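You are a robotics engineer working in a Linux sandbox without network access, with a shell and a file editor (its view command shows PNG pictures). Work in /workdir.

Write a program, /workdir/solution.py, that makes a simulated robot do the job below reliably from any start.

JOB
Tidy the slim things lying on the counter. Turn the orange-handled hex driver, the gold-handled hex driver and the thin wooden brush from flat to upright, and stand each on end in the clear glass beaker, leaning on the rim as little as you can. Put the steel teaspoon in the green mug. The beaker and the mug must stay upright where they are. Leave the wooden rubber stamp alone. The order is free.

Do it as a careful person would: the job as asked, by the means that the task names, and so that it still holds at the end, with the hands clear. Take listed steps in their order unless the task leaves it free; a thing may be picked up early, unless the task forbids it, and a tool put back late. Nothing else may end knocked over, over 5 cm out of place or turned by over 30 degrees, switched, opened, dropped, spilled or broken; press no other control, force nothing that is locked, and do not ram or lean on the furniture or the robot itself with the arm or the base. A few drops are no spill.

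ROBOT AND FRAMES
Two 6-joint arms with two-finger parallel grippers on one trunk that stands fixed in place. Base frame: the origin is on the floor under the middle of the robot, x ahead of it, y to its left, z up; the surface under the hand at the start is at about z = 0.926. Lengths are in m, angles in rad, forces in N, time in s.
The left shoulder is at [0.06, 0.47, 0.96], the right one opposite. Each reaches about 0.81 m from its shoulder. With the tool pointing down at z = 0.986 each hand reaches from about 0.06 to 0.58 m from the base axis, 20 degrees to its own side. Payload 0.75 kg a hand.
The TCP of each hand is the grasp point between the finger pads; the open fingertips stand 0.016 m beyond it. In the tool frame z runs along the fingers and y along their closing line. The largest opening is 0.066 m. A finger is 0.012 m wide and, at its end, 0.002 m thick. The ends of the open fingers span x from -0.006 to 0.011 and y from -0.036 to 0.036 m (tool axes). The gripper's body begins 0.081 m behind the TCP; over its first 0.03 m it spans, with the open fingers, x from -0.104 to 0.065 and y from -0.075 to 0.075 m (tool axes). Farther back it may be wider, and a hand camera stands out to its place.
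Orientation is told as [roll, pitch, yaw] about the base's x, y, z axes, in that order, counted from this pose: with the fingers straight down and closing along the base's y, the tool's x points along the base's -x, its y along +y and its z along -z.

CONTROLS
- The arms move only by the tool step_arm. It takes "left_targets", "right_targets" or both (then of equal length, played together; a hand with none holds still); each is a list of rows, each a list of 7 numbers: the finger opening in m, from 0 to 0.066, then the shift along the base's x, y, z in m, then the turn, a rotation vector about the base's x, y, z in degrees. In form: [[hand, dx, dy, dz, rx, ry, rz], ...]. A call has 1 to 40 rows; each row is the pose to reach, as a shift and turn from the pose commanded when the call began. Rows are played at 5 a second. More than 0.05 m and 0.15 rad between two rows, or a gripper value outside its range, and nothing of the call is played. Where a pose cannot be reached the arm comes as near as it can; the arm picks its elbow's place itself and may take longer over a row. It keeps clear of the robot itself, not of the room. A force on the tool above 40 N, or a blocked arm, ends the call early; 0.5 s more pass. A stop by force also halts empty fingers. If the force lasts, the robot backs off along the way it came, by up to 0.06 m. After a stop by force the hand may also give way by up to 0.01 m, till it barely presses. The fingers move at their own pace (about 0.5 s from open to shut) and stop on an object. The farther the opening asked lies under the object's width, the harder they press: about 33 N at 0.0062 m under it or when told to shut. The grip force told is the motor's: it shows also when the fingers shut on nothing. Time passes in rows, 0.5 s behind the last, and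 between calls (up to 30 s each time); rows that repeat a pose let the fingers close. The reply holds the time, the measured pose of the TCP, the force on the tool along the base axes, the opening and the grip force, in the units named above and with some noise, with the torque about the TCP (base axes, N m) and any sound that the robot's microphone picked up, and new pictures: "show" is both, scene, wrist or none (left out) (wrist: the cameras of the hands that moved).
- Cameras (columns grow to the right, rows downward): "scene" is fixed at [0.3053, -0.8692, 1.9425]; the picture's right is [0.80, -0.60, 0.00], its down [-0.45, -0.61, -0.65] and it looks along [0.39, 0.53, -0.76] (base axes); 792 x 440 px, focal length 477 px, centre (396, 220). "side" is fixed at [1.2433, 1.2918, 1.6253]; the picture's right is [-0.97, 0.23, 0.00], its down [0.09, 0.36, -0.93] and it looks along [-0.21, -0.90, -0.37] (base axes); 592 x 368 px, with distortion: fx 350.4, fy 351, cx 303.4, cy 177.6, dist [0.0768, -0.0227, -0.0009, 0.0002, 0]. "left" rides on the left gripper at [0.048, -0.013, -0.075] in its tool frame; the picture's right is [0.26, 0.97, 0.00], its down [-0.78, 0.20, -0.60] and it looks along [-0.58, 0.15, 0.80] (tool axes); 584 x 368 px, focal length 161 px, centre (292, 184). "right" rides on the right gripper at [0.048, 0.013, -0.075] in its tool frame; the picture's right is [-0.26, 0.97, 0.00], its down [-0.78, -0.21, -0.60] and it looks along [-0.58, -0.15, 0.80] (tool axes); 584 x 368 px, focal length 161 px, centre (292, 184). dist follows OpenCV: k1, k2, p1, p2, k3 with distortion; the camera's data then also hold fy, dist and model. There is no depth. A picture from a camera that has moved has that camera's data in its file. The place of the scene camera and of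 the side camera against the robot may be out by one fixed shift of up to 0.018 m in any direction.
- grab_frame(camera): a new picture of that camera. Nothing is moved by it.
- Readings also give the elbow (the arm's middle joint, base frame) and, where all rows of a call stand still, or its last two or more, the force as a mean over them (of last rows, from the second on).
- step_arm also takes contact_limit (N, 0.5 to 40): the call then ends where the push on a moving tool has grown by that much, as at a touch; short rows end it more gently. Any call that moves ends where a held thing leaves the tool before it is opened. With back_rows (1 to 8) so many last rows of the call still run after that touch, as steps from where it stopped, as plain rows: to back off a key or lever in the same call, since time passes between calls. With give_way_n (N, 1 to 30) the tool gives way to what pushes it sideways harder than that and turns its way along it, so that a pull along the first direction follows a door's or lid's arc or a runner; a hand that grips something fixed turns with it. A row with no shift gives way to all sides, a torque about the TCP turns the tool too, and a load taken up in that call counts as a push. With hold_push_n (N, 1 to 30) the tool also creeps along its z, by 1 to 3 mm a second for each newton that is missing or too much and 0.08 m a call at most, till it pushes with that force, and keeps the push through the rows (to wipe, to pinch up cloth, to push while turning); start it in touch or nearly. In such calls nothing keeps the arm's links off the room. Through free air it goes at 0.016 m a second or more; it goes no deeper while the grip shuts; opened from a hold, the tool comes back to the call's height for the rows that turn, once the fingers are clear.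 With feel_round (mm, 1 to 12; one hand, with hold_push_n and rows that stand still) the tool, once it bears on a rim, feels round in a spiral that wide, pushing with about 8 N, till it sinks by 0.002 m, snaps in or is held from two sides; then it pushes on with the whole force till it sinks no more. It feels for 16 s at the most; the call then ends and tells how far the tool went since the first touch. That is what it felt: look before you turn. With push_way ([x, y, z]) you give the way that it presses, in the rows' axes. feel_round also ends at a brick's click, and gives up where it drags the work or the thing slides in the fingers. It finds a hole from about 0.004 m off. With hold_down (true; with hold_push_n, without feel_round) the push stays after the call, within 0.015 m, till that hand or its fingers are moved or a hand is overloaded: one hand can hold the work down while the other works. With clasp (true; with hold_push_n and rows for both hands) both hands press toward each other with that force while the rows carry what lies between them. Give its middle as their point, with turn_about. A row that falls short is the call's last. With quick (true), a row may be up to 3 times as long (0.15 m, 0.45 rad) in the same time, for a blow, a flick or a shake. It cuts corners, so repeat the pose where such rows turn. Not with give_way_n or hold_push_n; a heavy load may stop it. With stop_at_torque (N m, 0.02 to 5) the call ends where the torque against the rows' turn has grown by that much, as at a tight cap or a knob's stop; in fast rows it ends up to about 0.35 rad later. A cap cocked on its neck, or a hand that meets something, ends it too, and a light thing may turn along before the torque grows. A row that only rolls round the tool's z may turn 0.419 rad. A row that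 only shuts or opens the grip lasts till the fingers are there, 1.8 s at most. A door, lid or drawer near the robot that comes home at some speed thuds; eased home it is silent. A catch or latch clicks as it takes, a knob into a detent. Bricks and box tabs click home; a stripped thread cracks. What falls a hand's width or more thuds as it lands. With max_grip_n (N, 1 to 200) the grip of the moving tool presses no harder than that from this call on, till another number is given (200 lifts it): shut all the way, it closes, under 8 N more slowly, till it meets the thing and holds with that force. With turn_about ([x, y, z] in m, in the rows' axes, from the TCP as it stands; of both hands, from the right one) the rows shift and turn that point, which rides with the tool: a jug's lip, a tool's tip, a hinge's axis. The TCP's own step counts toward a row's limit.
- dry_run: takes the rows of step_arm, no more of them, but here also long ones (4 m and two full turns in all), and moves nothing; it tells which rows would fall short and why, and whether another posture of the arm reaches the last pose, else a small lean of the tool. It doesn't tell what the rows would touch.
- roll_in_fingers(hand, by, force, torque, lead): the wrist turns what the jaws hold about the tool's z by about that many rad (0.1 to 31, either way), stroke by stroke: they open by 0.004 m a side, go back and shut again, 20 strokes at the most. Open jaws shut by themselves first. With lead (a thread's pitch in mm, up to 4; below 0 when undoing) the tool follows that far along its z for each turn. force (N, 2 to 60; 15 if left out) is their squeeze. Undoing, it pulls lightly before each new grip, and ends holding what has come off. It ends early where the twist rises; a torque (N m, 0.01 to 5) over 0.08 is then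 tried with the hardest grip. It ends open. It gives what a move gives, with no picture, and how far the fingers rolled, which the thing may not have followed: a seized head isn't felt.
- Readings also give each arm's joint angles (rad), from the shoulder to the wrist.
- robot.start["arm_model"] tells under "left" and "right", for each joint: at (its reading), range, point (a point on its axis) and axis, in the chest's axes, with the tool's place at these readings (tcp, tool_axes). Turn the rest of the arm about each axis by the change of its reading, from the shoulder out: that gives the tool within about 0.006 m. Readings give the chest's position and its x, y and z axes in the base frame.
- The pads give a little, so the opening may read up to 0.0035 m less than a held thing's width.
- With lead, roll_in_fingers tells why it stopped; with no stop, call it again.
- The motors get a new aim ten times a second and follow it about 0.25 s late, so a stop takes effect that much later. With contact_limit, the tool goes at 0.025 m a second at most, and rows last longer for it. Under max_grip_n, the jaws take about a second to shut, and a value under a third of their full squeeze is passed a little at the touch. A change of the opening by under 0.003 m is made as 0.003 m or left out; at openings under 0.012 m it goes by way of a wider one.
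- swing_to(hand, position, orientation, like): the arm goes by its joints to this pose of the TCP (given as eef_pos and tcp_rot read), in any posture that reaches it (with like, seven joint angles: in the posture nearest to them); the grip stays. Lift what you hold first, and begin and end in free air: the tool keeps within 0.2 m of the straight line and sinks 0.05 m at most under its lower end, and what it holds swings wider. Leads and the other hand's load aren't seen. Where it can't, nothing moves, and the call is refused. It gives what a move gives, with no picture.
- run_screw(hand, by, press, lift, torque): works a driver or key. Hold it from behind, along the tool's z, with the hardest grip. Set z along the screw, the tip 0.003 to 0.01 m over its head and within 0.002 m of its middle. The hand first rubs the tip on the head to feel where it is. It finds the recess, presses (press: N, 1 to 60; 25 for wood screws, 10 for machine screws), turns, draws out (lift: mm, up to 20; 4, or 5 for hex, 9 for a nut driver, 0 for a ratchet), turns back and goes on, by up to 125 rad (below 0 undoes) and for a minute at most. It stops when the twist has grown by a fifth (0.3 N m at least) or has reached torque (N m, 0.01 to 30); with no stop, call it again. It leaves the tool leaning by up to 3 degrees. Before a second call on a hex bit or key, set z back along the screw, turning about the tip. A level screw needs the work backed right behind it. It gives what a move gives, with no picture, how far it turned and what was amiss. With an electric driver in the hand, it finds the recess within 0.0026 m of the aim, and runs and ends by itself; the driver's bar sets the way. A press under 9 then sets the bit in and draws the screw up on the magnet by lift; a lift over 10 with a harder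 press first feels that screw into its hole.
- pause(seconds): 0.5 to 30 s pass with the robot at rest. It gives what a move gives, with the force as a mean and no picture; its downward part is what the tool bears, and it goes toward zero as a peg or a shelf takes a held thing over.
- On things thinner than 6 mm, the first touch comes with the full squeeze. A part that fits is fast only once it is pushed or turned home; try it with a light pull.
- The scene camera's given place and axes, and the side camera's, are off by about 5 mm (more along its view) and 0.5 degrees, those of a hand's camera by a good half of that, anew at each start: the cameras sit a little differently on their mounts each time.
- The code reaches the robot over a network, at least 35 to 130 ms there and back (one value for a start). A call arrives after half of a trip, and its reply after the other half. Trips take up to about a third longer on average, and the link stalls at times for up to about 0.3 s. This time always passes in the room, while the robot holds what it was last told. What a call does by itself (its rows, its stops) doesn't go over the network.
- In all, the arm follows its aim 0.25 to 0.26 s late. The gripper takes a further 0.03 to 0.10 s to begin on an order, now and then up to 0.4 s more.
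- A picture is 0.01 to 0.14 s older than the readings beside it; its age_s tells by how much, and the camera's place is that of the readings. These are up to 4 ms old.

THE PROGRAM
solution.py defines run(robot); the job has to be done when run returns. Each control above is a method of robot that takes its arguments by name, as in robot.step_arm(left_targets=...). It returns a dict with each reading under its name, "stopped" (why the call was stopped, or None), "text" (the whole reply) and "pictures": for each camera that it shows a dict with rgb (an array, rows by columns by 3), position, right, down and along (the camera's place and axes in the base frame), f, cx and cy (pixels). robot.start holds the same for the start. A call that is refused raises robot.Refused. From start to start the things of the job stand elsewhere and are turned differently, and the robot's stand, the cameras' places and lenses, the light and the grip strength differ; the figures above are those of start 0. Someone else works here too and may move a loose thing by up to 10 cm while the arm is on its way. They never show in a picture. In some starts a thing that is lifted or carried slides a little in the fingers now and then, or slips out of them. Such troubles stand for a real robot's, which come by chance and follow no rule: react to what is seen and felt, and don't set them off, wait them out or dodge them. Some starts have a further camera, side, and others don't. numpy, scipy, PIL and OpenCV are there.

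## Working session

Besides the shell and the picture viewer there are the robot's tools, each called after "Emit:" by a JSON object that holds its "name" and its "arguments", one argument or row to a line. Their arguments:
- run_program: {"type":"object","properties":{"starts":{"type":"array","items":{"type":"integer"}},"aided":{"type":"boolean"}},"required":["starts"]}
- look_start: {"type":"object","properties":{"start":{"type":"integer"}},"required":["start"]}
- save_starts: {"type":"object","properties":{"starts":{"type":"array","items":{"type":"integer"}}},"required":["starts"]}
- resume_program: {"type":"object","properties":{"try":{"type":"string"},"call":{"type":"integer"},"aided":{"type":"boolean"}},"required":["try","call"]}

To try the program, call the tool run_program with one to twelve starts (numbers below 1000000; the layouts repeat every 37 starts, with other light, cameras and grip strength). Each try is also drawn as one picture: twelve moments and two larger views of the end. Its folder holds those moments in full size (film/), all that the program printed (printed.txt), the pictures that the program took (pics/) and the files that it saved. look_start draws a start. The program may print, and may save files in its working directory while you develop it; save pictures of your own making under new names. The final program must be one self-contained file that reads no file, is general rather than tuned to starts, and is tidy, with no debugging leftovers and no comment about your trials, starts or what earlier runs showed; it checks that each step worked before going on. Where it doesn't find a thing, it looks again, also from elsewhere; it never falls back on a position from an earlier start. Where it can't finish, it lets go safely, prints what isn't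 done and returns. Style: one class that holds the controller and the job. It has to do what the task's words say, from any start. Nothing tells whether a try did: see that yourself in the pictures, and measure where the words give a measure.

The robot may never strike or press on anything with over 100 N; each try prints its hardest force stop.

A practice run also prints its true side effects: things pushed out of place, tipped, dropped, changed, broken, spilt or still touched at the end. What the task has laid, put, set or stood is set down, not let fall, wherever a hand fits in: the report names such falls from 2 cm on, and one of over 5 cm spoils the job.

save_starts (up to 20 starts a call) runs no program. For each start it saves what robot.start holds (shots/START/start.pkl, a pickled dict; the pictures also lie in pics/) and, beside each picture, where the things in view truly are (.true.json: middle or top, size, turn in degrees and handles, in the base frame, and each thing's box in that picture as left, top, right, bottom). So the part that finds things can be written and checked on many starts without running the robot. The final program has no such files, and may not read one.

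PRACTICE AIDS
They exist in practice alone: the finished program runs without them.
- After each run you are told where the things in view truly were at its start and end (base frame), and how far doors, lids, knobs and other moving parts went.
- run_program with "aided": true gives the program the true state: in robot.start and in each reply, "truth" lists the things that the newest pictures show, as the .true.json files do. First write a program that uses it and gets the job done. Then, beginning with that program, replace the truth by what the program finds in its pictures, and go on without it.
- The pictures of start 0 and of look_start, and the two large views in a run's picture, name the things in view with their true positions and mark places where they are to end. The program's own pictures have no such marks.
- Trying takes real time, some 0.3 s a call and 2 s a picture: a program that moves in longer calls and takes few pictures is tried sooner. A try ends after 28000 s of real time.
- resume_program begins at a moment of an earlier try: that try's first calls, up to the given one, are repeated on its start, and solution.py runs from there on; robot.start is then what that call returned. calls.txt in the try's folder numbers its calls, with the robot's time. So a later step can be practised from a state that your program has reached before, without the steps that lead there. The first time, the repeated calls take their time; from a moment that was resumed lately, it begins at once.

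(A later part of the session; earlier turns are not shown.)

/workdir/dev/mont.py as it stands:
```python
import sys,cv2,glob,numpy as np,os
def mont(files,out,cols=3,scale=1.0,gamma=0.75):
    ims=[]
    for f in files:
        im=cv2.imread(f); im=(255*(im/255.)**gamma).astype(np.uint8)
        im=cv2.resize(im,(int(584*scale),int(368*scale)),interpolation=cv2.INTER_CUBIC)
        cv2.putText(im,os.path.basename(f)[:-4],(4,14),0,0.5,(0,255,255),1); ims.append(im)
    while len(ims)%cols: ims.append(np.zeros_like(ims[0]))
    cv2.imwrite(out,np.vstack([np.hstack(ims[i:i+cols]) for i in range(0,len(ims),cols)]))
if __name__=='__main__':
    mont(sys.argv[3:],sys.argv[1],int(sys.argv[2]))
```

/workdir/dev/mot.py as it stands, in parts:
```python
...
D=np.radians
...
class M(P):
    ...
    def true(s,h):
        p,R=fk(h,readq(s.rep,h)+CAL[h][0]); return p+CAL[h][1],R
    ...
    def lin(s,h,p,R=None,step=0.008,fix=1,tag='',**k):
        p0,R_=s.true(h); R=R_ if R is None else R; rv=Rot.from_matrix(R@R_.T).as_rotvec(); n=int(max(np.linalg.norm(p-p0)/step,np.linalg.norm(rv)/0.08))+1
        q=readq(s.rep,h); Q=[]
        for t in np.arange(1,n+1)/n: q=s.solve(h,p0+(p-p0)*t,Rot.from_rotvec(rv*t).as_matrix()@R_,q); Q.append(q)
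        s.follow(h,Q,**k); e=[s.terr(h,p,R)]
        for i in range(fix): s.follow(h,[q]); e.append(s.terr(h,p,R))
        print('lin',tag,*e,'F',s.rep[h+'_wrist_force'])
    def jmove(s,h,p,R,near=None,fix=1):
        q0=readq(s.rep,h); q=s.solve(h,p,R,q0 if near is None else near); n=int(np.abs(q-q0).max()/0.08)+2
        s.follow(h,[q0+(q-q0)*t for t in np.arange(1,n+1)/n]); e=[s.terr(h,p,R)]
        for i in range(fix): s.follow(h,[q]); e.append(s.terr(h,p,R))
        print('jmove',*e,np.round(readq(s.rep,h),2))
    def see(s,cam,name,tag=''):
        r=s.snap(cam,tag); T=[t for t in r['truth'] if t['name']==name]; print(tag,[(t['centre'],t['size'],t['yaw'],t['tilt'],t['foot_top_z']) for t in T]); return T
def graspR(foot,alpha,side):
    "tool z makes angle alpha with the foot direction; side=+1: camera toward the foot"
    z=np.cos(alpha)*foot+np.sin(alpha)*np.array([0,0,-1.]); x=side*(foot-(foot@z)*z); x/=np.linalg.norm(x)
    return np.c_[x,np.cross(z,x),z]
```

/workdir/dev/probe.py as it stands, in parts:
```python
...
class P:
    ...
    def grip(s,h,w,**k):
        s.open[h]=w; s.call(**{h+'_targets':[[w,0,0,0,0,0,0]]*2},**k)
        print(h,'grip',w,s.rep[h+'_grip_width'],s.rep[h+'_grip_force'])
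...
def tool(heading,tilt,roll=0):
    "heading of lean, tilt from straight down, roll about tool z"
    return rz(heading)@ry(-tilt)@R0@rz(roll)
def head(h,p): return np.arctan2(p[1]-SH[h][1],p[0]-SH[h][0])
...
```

View /workdir/dev/a.png

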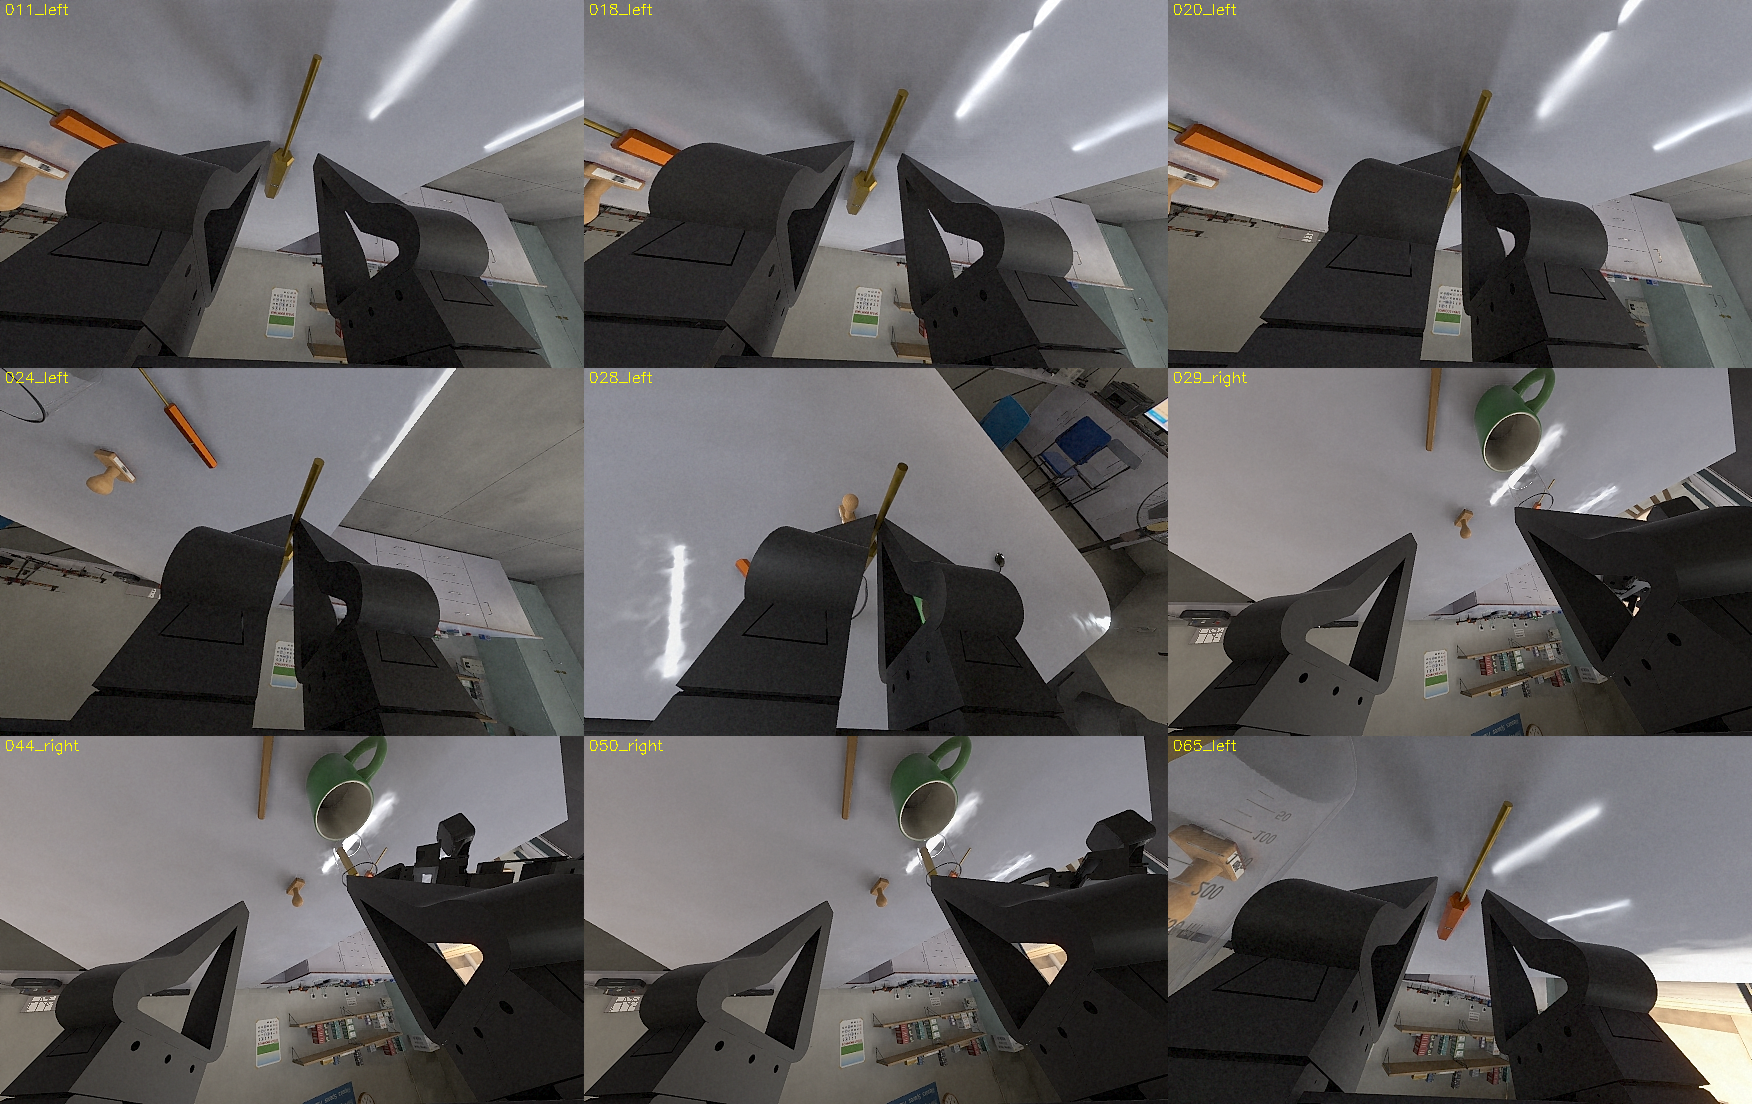

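```bash
cd /workdir; cat > solution.py <<'E'
import sys; sys.path.insert(0,'/workdir/dev')
from mot import *
def run(robot):
    s=M(robot); h='right'; Z=np.array([0,0,1.])
    s.jmove('left',np.array([0.47,0.17,1.15]),tool(-0.85,D(40),D(-80)))
    bk=np.array([0.5316,0.063,0.930])
    # spoon side view
    s.jmove(h,np.array([0.40,-0.39,1.05]),tool(0.5,D(40)),fix=0); s.lin(h,np.array([0.42,-0.375,0.962]),tool(0.75,D(42),D(0)),step=0.02); s.see(h,'teaspoon','side')
    s.lin(h,np.array([0.40,-0.39,1.1]),tool(0.5,D(40)),step=0.03,fix=0)
    a=rz(D(-165))[:,0]; B=np.array([0.488,-0.171,0.931])-0.0795*a; S=0.123
    R=graspR(-a,D(62),1); G=B+S*a; tcp=G-0.013*R[:,2]+0.002*Z
    s.open[h]=0.03
    s.jmove(h,tcp+0.13*Z-0.03*R[:,2],R,near=np.array([0,0,0,0,1,0])); s.lin(h,tcp+0.03*Z,R,step=0.02); s.see(h,'lacquer brush','pre')
    s.lin(h,tcp+0.006*Z,R); s.grip(h,0.02)
    s.lin(h,tcp-0.004*Z,R,fix=0,tag='touch',step=0.003); p,R1=s.true(h); s.lin(h,p+0.001*Z,R1,fix=0,tag='ease')
    s.grip(h,0.0); T=s.see(h,'lacquer brush','shut')[0]
    p,R1=s.true(h); a=rz(D(T['yaw']))[:,0]; B=np.array(T['centre'])-0.0795*a; inB=R1.T@(B-p); ina=R1.T@a
    s.lin(h,p+0.16*Z-0.04*R[:,2],R); print(s.rep[h+'_grip_width']); s.see(h,'lacquer brush','lifted'); p,R1=s.true(h); print('expect',p+R1@(inB+0.0795*ina),R1@ina)
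    out=np.array([-0.66,-0.75,0]); foot=bk+0.018*out
    Rp=tool(head(h,foot),D(62),0); Rp=Rot.align_vectors([Z+0.0*out],[Rp@ina])[0].as_matrix()@Rp
    s.jmove(h,foot+0.105*Z-Rp@inB-0.05*Rp[:,2],Rp,near=np.array([0,0,0,0,1,0])); 
    T=s.see(h,'lacquer brush','above')[0]; s.see('left','lacquer brush','above'); p,R1=s.true(h); e=np.array(T['centre'])-(p+R1@(inB+0.0795*ina)); print('err',e); foot=foot-e
    s.lin(h,foot+0.102*Z-Rp@inB,Rp)
    s.lin(h,foot+0.015*Z-Rp@inB,Rp); s.see('left','lacquer brush','in'); s.see(h,'lacquer brush','in')
    s.lin(h,foot+0.001*Z-Rp@inB,Rp,fix=1,step=0.004); s.see('left','lacquer brush','down')
    s.grip(h,0.026); s.see('left','lacquer brush','released')
    p,R1=s.true(h); s.lin(h,p-0.06*R1[:,2]+0.03*Z,R1); s.see('left','lacquer brush','away')
    s.rep=robot.pause(seconds=20); s.see('left','lacquer brush','later'); s.see(h,'lacquer brush','later')
    # spoon
    a=rz(D(-44))[:,0]; B=np.array([0.476,-0.318,0.931])-0.07*a; S=0.025
    R=graspR(a,D(70),-1); G=B+S*a; tcp=G-0.015*R[:,2]+0.002*Z
    s.jmove(h,tcp+0.15*Z,R,near=np.array([0,0,0,0,1,0])); s.lin(h,tcp+0.03*Z,R,step=0.02); s.see(h,'teaspoon','pre')
    s.lin(h,tcp+0.006*Z,R); s.grip(h,0.018)
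    s.lin(h,tcp-0.005*Z,R,fix=0,tag='touch',step=0.003); p,R1=s.true(h); s.lin(h,p+0.0005*Z,R1,fix=0,tag='ease')
    s.grip(h,0.0); s.see(h,'teaspoon','shut'); p,R1=s.true(h)
    s.lin(h,p+0.12*Z,R); print(s.rep[h+'_grip_width']); s.see(h,'teaspoon','lifted'); s.rep=robot.pause(seconds=10); s.see(h,'teaspoon','lifted'); s.see('scene','teaspoon','lifted')
E
```

```text
(no output)
```

Emit:
{"name": "run_program", "arguments": {
  "starts": [0],
  "aided": true
}}

```text
start 0: the program ran to its end; ended at 116 s after 63 calls; force stops 0; side effects: none; picture: runs/009_start0/film.png
truly, at the start (base frame, m): hex driver middle [0.569, 0.173, 0.934], turned 116.0 degrees; lab beaker middle [0.531, 0.065, 0.973], turned 107.0 degrees; phone stand middle [1.922, -0.459, 0.936], turned 171.0 degrees; hex driver middle [0.559, 0.346, 0.934], turned 87.0 degrees; lacquer brush middle [0.488, -0.171, 0.931], turned -165.0 degrees; teaspoon middle [0.476, -0.318, 0.933], turned -44.0 degrees; mug middle [0.447, -0.069, 0.973], turned 177.0 degrees
truly, at the end (base frame, m): hex driver middle [0.569, 0.173, 0.934], turned 116.0 degrees; lab beaker middle [0.531, 0.065, 0.973], turned 107.0 degrees; phone stand middle [1.922, -0.459, 0.936], turned 171.0 degrees; hex driver middle [0.559, 0.346, 0.934], turned 87.0 degrees; lacquer brush middle [0.522, 0.053, 1.01], turned 49.0 degrees; teaspoon middle [0.398, -0.282, 0.933], turned -43.0 degrees; mug middle [0.447, -0.069, 0.973], turned 177.0 degrees; rubber stamp middle [0.7, 0.005, 0.965], turned -180.0 degrees
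ed [([0.472, -0.176, 1.124], [0.159, 0.014, 0.011], -165.0, 5, [1.112, 1.137])]
expect [ 0.47129706 -0.17617703  1.12672063] [-0.96418369 -0.26491134  0.0131067 ]
jmove ([0.7, 0.7, -1.2], [0.1, 0.3, -0.0]) ([0.1, 1.4, -1.1], [-0.3, -0.4, -0.0]) [ 0.84  0.42  0.9   0.02  0.78 -0.02]
above [([0.493, 0.024, 1.137], [0.159, 0.014, 0.011], -137.0, 93, [1.057, 1.217])]
above [([0.493, 0.024, 1.137], [0.159, 0.014, 0.011], -137.0, 93, [1.057, 1.217])]
err [ 0.00181775  0.0062549  -0.00040279]
lin  ([-0.7, 0.5, -0.8], [-0.1, 0.3, 0.1]) ([1.4, -1.1, -1.3], [-0.3, 0.1, 0.0]) F [-1.4, -0.2, -7.3]
lin  ([-0.2, -1.3, -9.3], [-0.8, 0.6, 0.1]) ([-0.5, -0.3, -1.2], [-0.2, 0.0, 0.0]) F [1.8, 1.1, -8.3]
in [([0.519, 0.048, 1.024], [0.159, 0.014, 0.011], -130.0, 93, [0.944, 1.104])]
in [([0.519, 0.048, 1.024], [0.159, 0.014, 0.011], -130.0, 93, [0.944, 1.104])]
lin  ([-1.5, 0.6, -1.7], [-0.3, 0.2, -0.1]) ([-0.6, 1.0, 0.6], [0.1, -0.2, 0.3]) F [-7.0, -8.3, 0.7]
down [([0.518, 0.05, 1.011], [0.159, 0.014, 0.011], -129.0, 94, [0.932, 1.091])]
right grip 0.026 0.0256 0.1
released [([0.519, 0.049, 1.01], [0.159, 0.014, 0.011], -124.0, 93, [0.93, 1.089])]
lin  ([-0.3, 0.1, -2.4], [-0.3, 0.2, 0.1]) ([-0.4, -0.2, -1.1], [0.2, 0.5, 0.0]) F [3.5, 3.6, -4.3]
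away [([0.52, 0.051, 1.01], [0.159, 0.014, 0.011], -124.0, 92, [0.93, 1.089])]
later [([0.522, 0.053, 1.01], [0.159, 0.014, 0.011], 49.0, 90, [0.93, 1.089])]
later [([0.522, 0.053, 1.01], [0.159, 0.014, 0.011], 49.0, 90, [0.93, 1.089])]
jmove ([-0.5, 0.8, 1.8], [0.4, -0.2, 0.1]) ([-1.4, -1.4, -0.3], [-0.3, 0.1, -0.1]) [ 0.61  0.18  1.25 -0.33  1.67  1.33]
lin  ([0.0, 0.5, -0.7], [0.1, 0.2, -0.1]) ([-0.5, -0.5, -1.2], [0.0, -0.3, 0.3]) F [14.9, 11.7, 1.3]
pre [([0.398, -0.282, 0.933], [0.14, 0.029, 0.014], -43.0, 0, [0.926, 0.94])]
lin  ([-0.2, 1.6, -0.6], [0.5, -0.1, 0.5]) ([0.4, 0.9, -1.6], [0.0, 0.1, -0.0]) F [-13.5, -8.6, -2.8]
right grip 0.018 0.0176 0.0
lin touch ([0.0, 0.9, -0.3], [0.1, 0.1, -0.0]) F [0.5, 1.4, 7.0]
lin ease ([0.2, 0.1, 1.3], [-0.1, -0.0, 0.6]) F [0.6, 0.6, -9.7]
right grip 0.0 0.0 26.4
shut [([0.398, -0.282, 0.933], [0.14, 0.029, 0.014], -43.0, 0, [0.926, 0.94])]
lin  ([-0.1, 1.5, -0.1], [0.4, -0.1, 0.2]) ([-0.2, -0.3, -0.3], [0.0, 0.2, -0.1]) F [-12.0, -8.8, -6.9]
0.0
lifted [([0.398, -0.282, 0.933], [0.14, 0.029, 0.014], -43.0, 0, [0.926, 0.94])]
lifted [([0.398, -0.282, 0.933], [0.14, 0.029, 0.014], -43.0, 0, [0.926, 0.94])]
lifted [([0.398, -0.282, 0.933], [0.14, 0.029, 0.014], -43.0, 0, [0.926, 0.94])]
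```

```bash
cd /workdir; R=$(ls -d runs/* | tail -1); cat $R/printed.txt | sed 's/\[0.159, 0.014, 0.011\], //g' | head -30 | cut -c1-200;  F=($(ls $R/pics/*.png | grep -v 000_)); echo ${#F[@]};  python3 dev/mont.py dev/a.png 3 ${F[0]} ${F[2]} ${F[4]} ${F[5]} ${F[7]} ${F[8]} ${F[11]} ${F[12]} ${F[16]}
```

```text
jmove ([-0.6, -0.9, -1.5], [-0.2, 0.3, -0.0]) ([-0.9, -0.7, 0.3], [0.0, 0.0, -0.1]) [-0.57  0.05  1.38 -0.22  0.97 -1.12]
jmove ([-0.4, -0.6, -0.9], [-0.2, 0.2, 0.0]) [ 0.07 -0.4   2.15  0.39  0.81 -0.62]
lin  ([-0.7, -1.2, 0.1], [-0.1, -0.1, -0.0]) ([-0.4, -0.2, -0.9], [-0.1, 0.0, -0.1]) F [-11.1, -1.6, -0.5]
side [([0.398, -0.282, 0.933], [0.14, 0.029, 0.014], -43.0, 0, [0.926, 0.94])]
lin  ([-0.5, 0.7, 0.2], [-0.1, 0.1, 0.1]) F [4.3, 0.6, -8.3]
jmove ([-0.4, 1.1, -0.3], [-0.0, -0.0, -0.1]) ([0.1, 0.9, -1.4], [0.0, -0.1, 0.4]) [ 0.74  0.08  1.41 -0.22  1.24 -2.65]
lin  ([-0.4, -0.3, 0.5], [0.1, 0.1, 0.3]) ([1.3, -0.8, -1.4], [-0.2, 0.0, -0.2]) F [-8.8, -10.0, -2.8]
pre [([0.488, -0.171, 0.931], -165.0, 0, [0.926, 0.937])]
lin  ([-0.9, 1.4, -0.0], [0.2, -0.1, 0.1]) ([0.2, 0.4, 0.4], [0.0, -0.3, 0.1]) F [-10.1, -10.2, -2.1]
right grip 0.02 0.0202 0.2
lin touch ([0.4, -0.5, 0.3], [-0.0, -0.3, -0.2]) F [0.6, 0.9, 5.8]
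lin ease ([0.4, -0.2, 1.3], [0.4, -0.1, -0.1]) F [3.1, 4.3, -8.4]
right grip 0.0 0.013 32.7
shut [([0.489, -0.172, 0.932], -165.0, 0, [0.926, 0.938])]
lin  ([-0.0, -0.2, -0.5], [0.1, 0.1, -0.1]) ([0.7, 0.4, 0.1], [-0.1, 0.1, 0.1]) F [-11.1, -10.0, -10.5]
0.0126
lifted [([0.472, -0.176, 1.124], -165.0, 5, [1.112, 1.137])]
expect [ 0.47129706 -0.17617703  1.12672063] [-0.96418369 -0.26491134  0.0131067 ]
jmove ([0.7, 0.7, -1.2], [0.1, 0.3, -0.0]) ([0.1, 1.4, -1.1], [-0.3, -0.4, -0.0]) [ 0.84  0.42  0.9   0.02  0.78 -0.02]
above [([0.493, 0.024, 1.137], -137.0, 93, [1.057, 1.217])]
above [([0.493, 0.024, 1.137], -137.0, 93, [1.057, 1.217])]
err [ 0.00181775  0.0062549  -0.00040279]
lin  ([-0.7, 0.5, -0.8], [-0.1, 0.3, 0.1]) ([1.4, -1.1, -1.3], [-0.3, 0.1, 0.0]) F [-1.4, -0.2, -7.3]
lin  ([-0.2, -1.3, -9.3], [-0.8, 0.6, 0.1]) ([-0.5, -0.3, -1.2], [-0.2, 0.0, 0.0]) F [1.8, 1.1, -8.3]
in [([0.519, 0.048, 1.024], -130.0, 93, [0.944, 1.104])]
in [([0.519, 0.048, 1.024], -130.0, 93, [0.944, 1.104])]
lin  ([-1.5, 0.6, -1.7], [-0.3, 0.2, -0.1]) ([-0.6, 1.0, 0.6], [0.1, -0.2, 0.3]) F [-7.0, -8.3, 0.7]
down [([0.518, 0.05, 1.011], -129.0, 94, [0.932, 1.091])]
right grip 0.026 0.0256 0.1
released [([0.519, 0.049, 1.01], -124.0, 93, [0.93, 1.089])]
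18
```

View /workdir/dev/a.png

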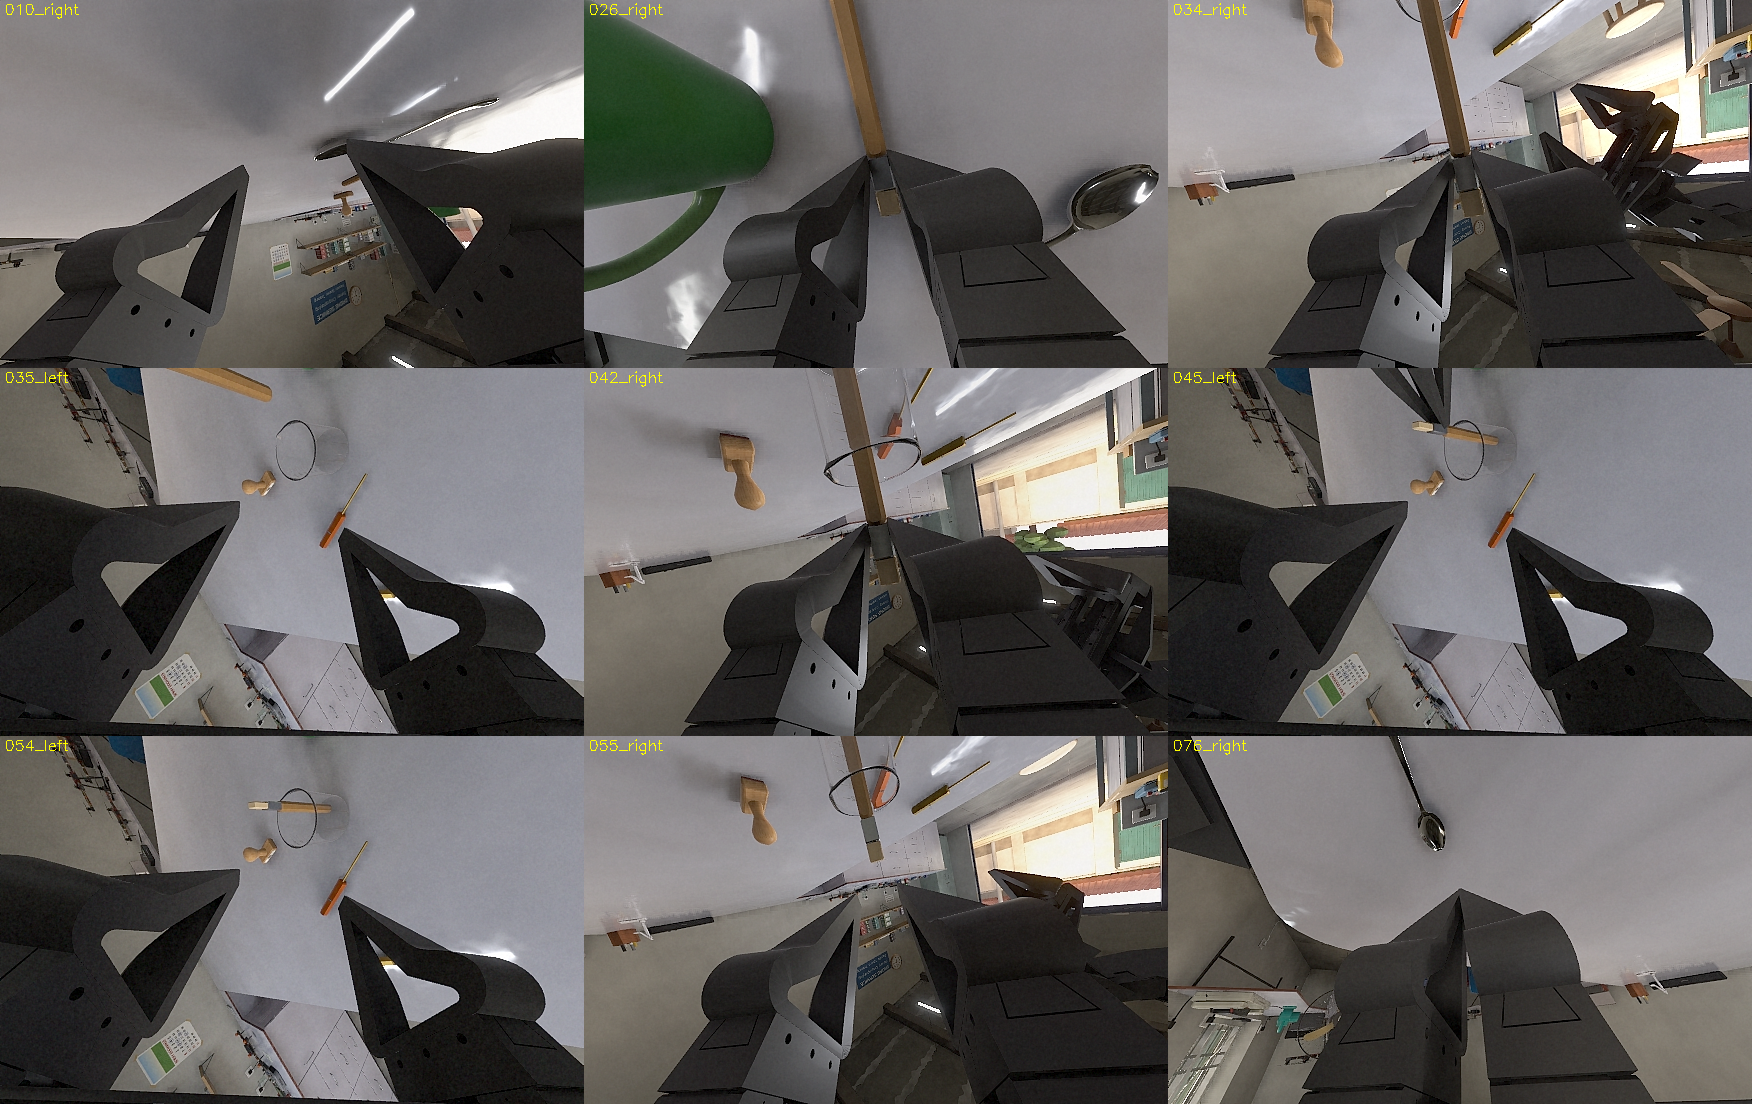

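```bash
cd /workdir; ls; ls dev runs; wc -l dev/*.py; cat dev/kin.py dev/mot.py
```

```text
dev
pics
runs
shots
solution.py
start0
dev:
__pycache__
a.png
b.png
errfit.py
fit_005_start0.pkl
fit_005_start10.pkl
fr.py
g.py
g2.py
g3.py
kin.py
lst.py
lst2.py
m0.png
m12.png
m24.png
m36.png
mont.py
mot.py
ov.py
probe.py
vis0.py

runs:
003_start0
004_start0
005_start0
005_start10
006_start0
007_start0
007_start1
007_start9
008_start0
009_start0
   35 dev/errfit.py
   22 dev/fr.py
   14 dev/g.py
   13 dev/g2.py
   26 dev/g3.py
   42 dev/kin.py
   12 dev/lst.py
   27 dev/lst2.py
   11 dev/mont.py
   52 dev/mot.py
   31 dev/ov.py
   59 dev/probe.py
  118 dev/vis0.py
  462 total
import numpy as np
from scipy.spatial.transform import Rotation as Rot
R0=np.diag([-1.,1,-1])
SH={'left':np.array([0.06,0.47,0.96]),'right':np.array([0.06,-0.47,0.96])}
SG={'left':np.array([-1,1,1,-1,1,-1.]),'right':np.ones(6)}
L1,L2,L3,OFF=0.30585,0.300,0.19974,0.19595
LO=np.array([-3.054,-1.815,0.035,-3.054,-1.8326,-3.054]); HI=np.array([3.054,1.2217,3.1067,3.054,2.199,3.054])
def rx(a): c,s=np.cos(a),np.sin(a); return np.array([[1,0,0],[0,c,-s],[0,s,c]])
def ry(a): c,s=np.cos(a),np.sin(a); return np.array([[c,0,s],[0,1,0],[-s,0,c]])
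def rz(a): c,s=np.cos(a),np.sin(a); return np.array([[c,-s,0],[s,c,0],[0,0,1]])
def rpy2R(r): return rz(r[2])@ry(r[1])@rx(r[0])@R0
def R2rpy(R): return Rot.from_matrix(R@R0).as_euler('xyz')
def fk(hand,q):
    B=rz(q[0]); e=SH[hand]+L1*(B@ry(q[1]+OFF))[:,2]
    F=B@ry(q[1]+q[2]); w=e+L2*F[:,2]
    R=F@rz(q[3])@ry(q[4])@rz(q[5])
    return w+L3*R[:,2],R
def ik(hand,p,R):
    w=p-L3*R[:,2]-SH[hand]
    q0=np.arctan2(w[1],w[0]); r=np.hypot(w[0],w[1]); d=np.linalg.norm(w)
    c=(d*d-L1*L1-L2*L2)/(2*L1*L2)
    if abs(c)>1: return []
    b=np.arccos(c); a1=np.arctan2(r,w[2])-np.arctan2(L2*np.sin(b),L1+L2*np.cos(b))
    q1=a1-OFF; q2=b+OFF
    M=(rz(q0)@ry(q1+q2)).T@R
    out=[]
    for s in (1,-1):
        q4=s*np.arccos(np.clip(M[2,2],-1,1))
        q3=np.arctan2(s*M[1,2],s*M[0,2]); q5=np.arctan2(s*M[2,1],-s*M[2,0])
        q=np.array([q0,q1,q2,q3,q4,q5])
        if (q>LO).all() and (q<HI).all(): out.append(q)
    return out
def readq(rep,hand):
    q=np.array(rep[hand+'_joint angles']); return np.delete(q,2)*SG[hand]
def readpose(rep,hand):
    return np.array(rep[hand+'_eef_pos']),rpy2R(rep[hand+'_tcp_rot'])
def proj(c,P):
    d=np.asarray(P)-c['position']; z=d@c['along']; x=d@c['right']/z; y=d@c['down']/z
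    if 'dist' in c:
        k1,k2,p1,p2,k3=c['dist']; r2=x*x+y*y; g=1+k1*r2+k2*r2**2+k3*r2**3
        x,y=x*g+2*p1*x*y+p2*(r2+2*x*x),y*g+p1*(r2+2*y*y)+2*p2*x*y
    return np.stack([c['cx']+c['f']*x,c['cy']+c.get('fy',c['f'])*y],-1)
import sys; sys.path.insert(0,'/workdir/dev')
from probe import *
D=np.radians
CAL={'left':(D([0.1,0.9,-0.3,0.3,3.9,2.7]),np.array([7.8,-2.4,7.5])/1e3),'right':(D([0,-0.3,-0.2,-0.8,-0.9,0.4]),np.array([-3.5,2.3,-7.1])/1e3)}
def band(q):
    s=np.sin(q[1]+OFF)
    return np.array([-2,-1.5+9.5*s,-1,-2,-2,-3])/1e3,np.array([2,31+26*s,14,3,7,3])/1e3
class M(P):
    def __init__(s,robot):
        P.__init__(s,robot); s.qc={}; s.qd={}
        for h in SH:
            p=np.array([0.35,SH[h][1],1.2]); R=tool(0,D(35)); s.rep=robot.swing_to(hand=h,position=list(p),orientation=list(R2rpy(R))); s.qc[h]=min(ik(h,p,R),key=lambda q:abs(q[3]))
    def true(s,h):
        p,R=fk(h,readq(s.rep,h)+CAL[h][0]); return p+CAL[h][1],R
    def solve(s,h,p,R,near):
        so=ik(h,p-CAL[h][1],R)
        assert so,('no ik',p)
        return min(so,key=lambda q:np.abs(q-near).sum())-CAL[h][0]
    def follow(s,h,Q,hold=1,**k):
        prev=readq(s.rep,h); c=s.qc[h].copy(); C=[]
        off=prev-c
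        for q in Q:
            lo,hi=band(q); d=q-prev
            off=np.where(d>5e-4,np.minimum(lo,off) if len(Q)<3 else lo,np.where(d<-5e-4,np.maximum(hi,off) if len(Q)<3 else hi,off)); C.append(q-off); prev=q
        C+=C[-1:]*hold
        out=[]; last=s.qc[h]
        for c in C:
            a,b=fk(h,last),fk(h,c); n=int(max(np.linalg.norm(a[0]-b[0])/0.047,Rot.from_matrix(a[1]@b[1].T).magnitude()/0.14))+1
            out+=[last+(c-last)*t for t in np.arange(1,n+1)/n]; last=c
        for i in range(0,len(out),40):
            p0,R_=fk(h,s.qc[h]); ch=out[i:i+40]
            s.call(**{h+'_targets':[[s.open[h],*(p-p0),*np.degrees(Rot.from_matrix(R@R_.T).as_rotvec())] for p,R in (fk(h,c) for c in ch)]},**k); s.qc[h]=ch[-1]
    def terr(s,h,p,R):
        a,b=s.true(h); return np.round((a-p)*1000,1).tolist(),np.round(np.degrees(Rot.from_matrix(b@R.T).as_rotvec()),1).tolist()
    def lin(s,h,p,R=None,step=0.008,fix=1,tag='',**k):
        p0,R_=s.true(h); R=R_ if R is None else R; rv=Rot.from_matrix(R@R_.T).as_rotvec(); n=int(max(np.linalg.norm(p-p0)/step,np.linalg.norm(rv)/0.08))+1
        q=readq(s.rep,h); Q=[]
        for t in np.arange(1,n+1)/n: q=s.solve(h,p0+(p-p0)*t,Rot.from_rotvec(rv*t).as_matrix()@R_,q); Q.append(q)
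        s.follow(h,Q,**k); e=[s.terr(h,p,R)]
        for i in range(fix): s.follow(h,[q]); e.append(s.terr(h,p,R))
        print('lin',tag,*e,'F',s.rep[h+'_wrist_force'])
    def jmove(s,h,p,R,near=None,fix=1):
        q0=readq(s.rep,h); q=s.solve(h,p,R,q0 if near is None else near); n=int(np.abs(q-q0).max()/0.08)+2
        s.follow(h,[q0+(q-q0)*t for t in np.arange(1,n+1)/n]); e=[s.terr(h,p,R)]
        for i in range(fix): s.follow(h,[q]); e.append(s.terr(h,p,R))
        print('jmove',*e,np.round(readq(s.rep,h),2))
    def see(s,cam,name,tag=''):
        r=s.snap(cam,tag); T=[t for t in r['truth'] if t['name']==name]; print(tag,[(t['centre'],t['size'],t['yaw'],t['tilt'],t['foot_top_z']) for t in T]); return T
def graspR(foot,alpha,side):
    "tool z makes angle alpha with the foot direction; side=+1: camera toward the foot"
    z=np.cos(alpha)*foot+np.sin(alpha)*np.array([0,0,-1.]); x=side*(foot-(foot@z)*z); x/=np.linalg.norm(x)
    return np.c_[x,np.cross(z,x),z]
```

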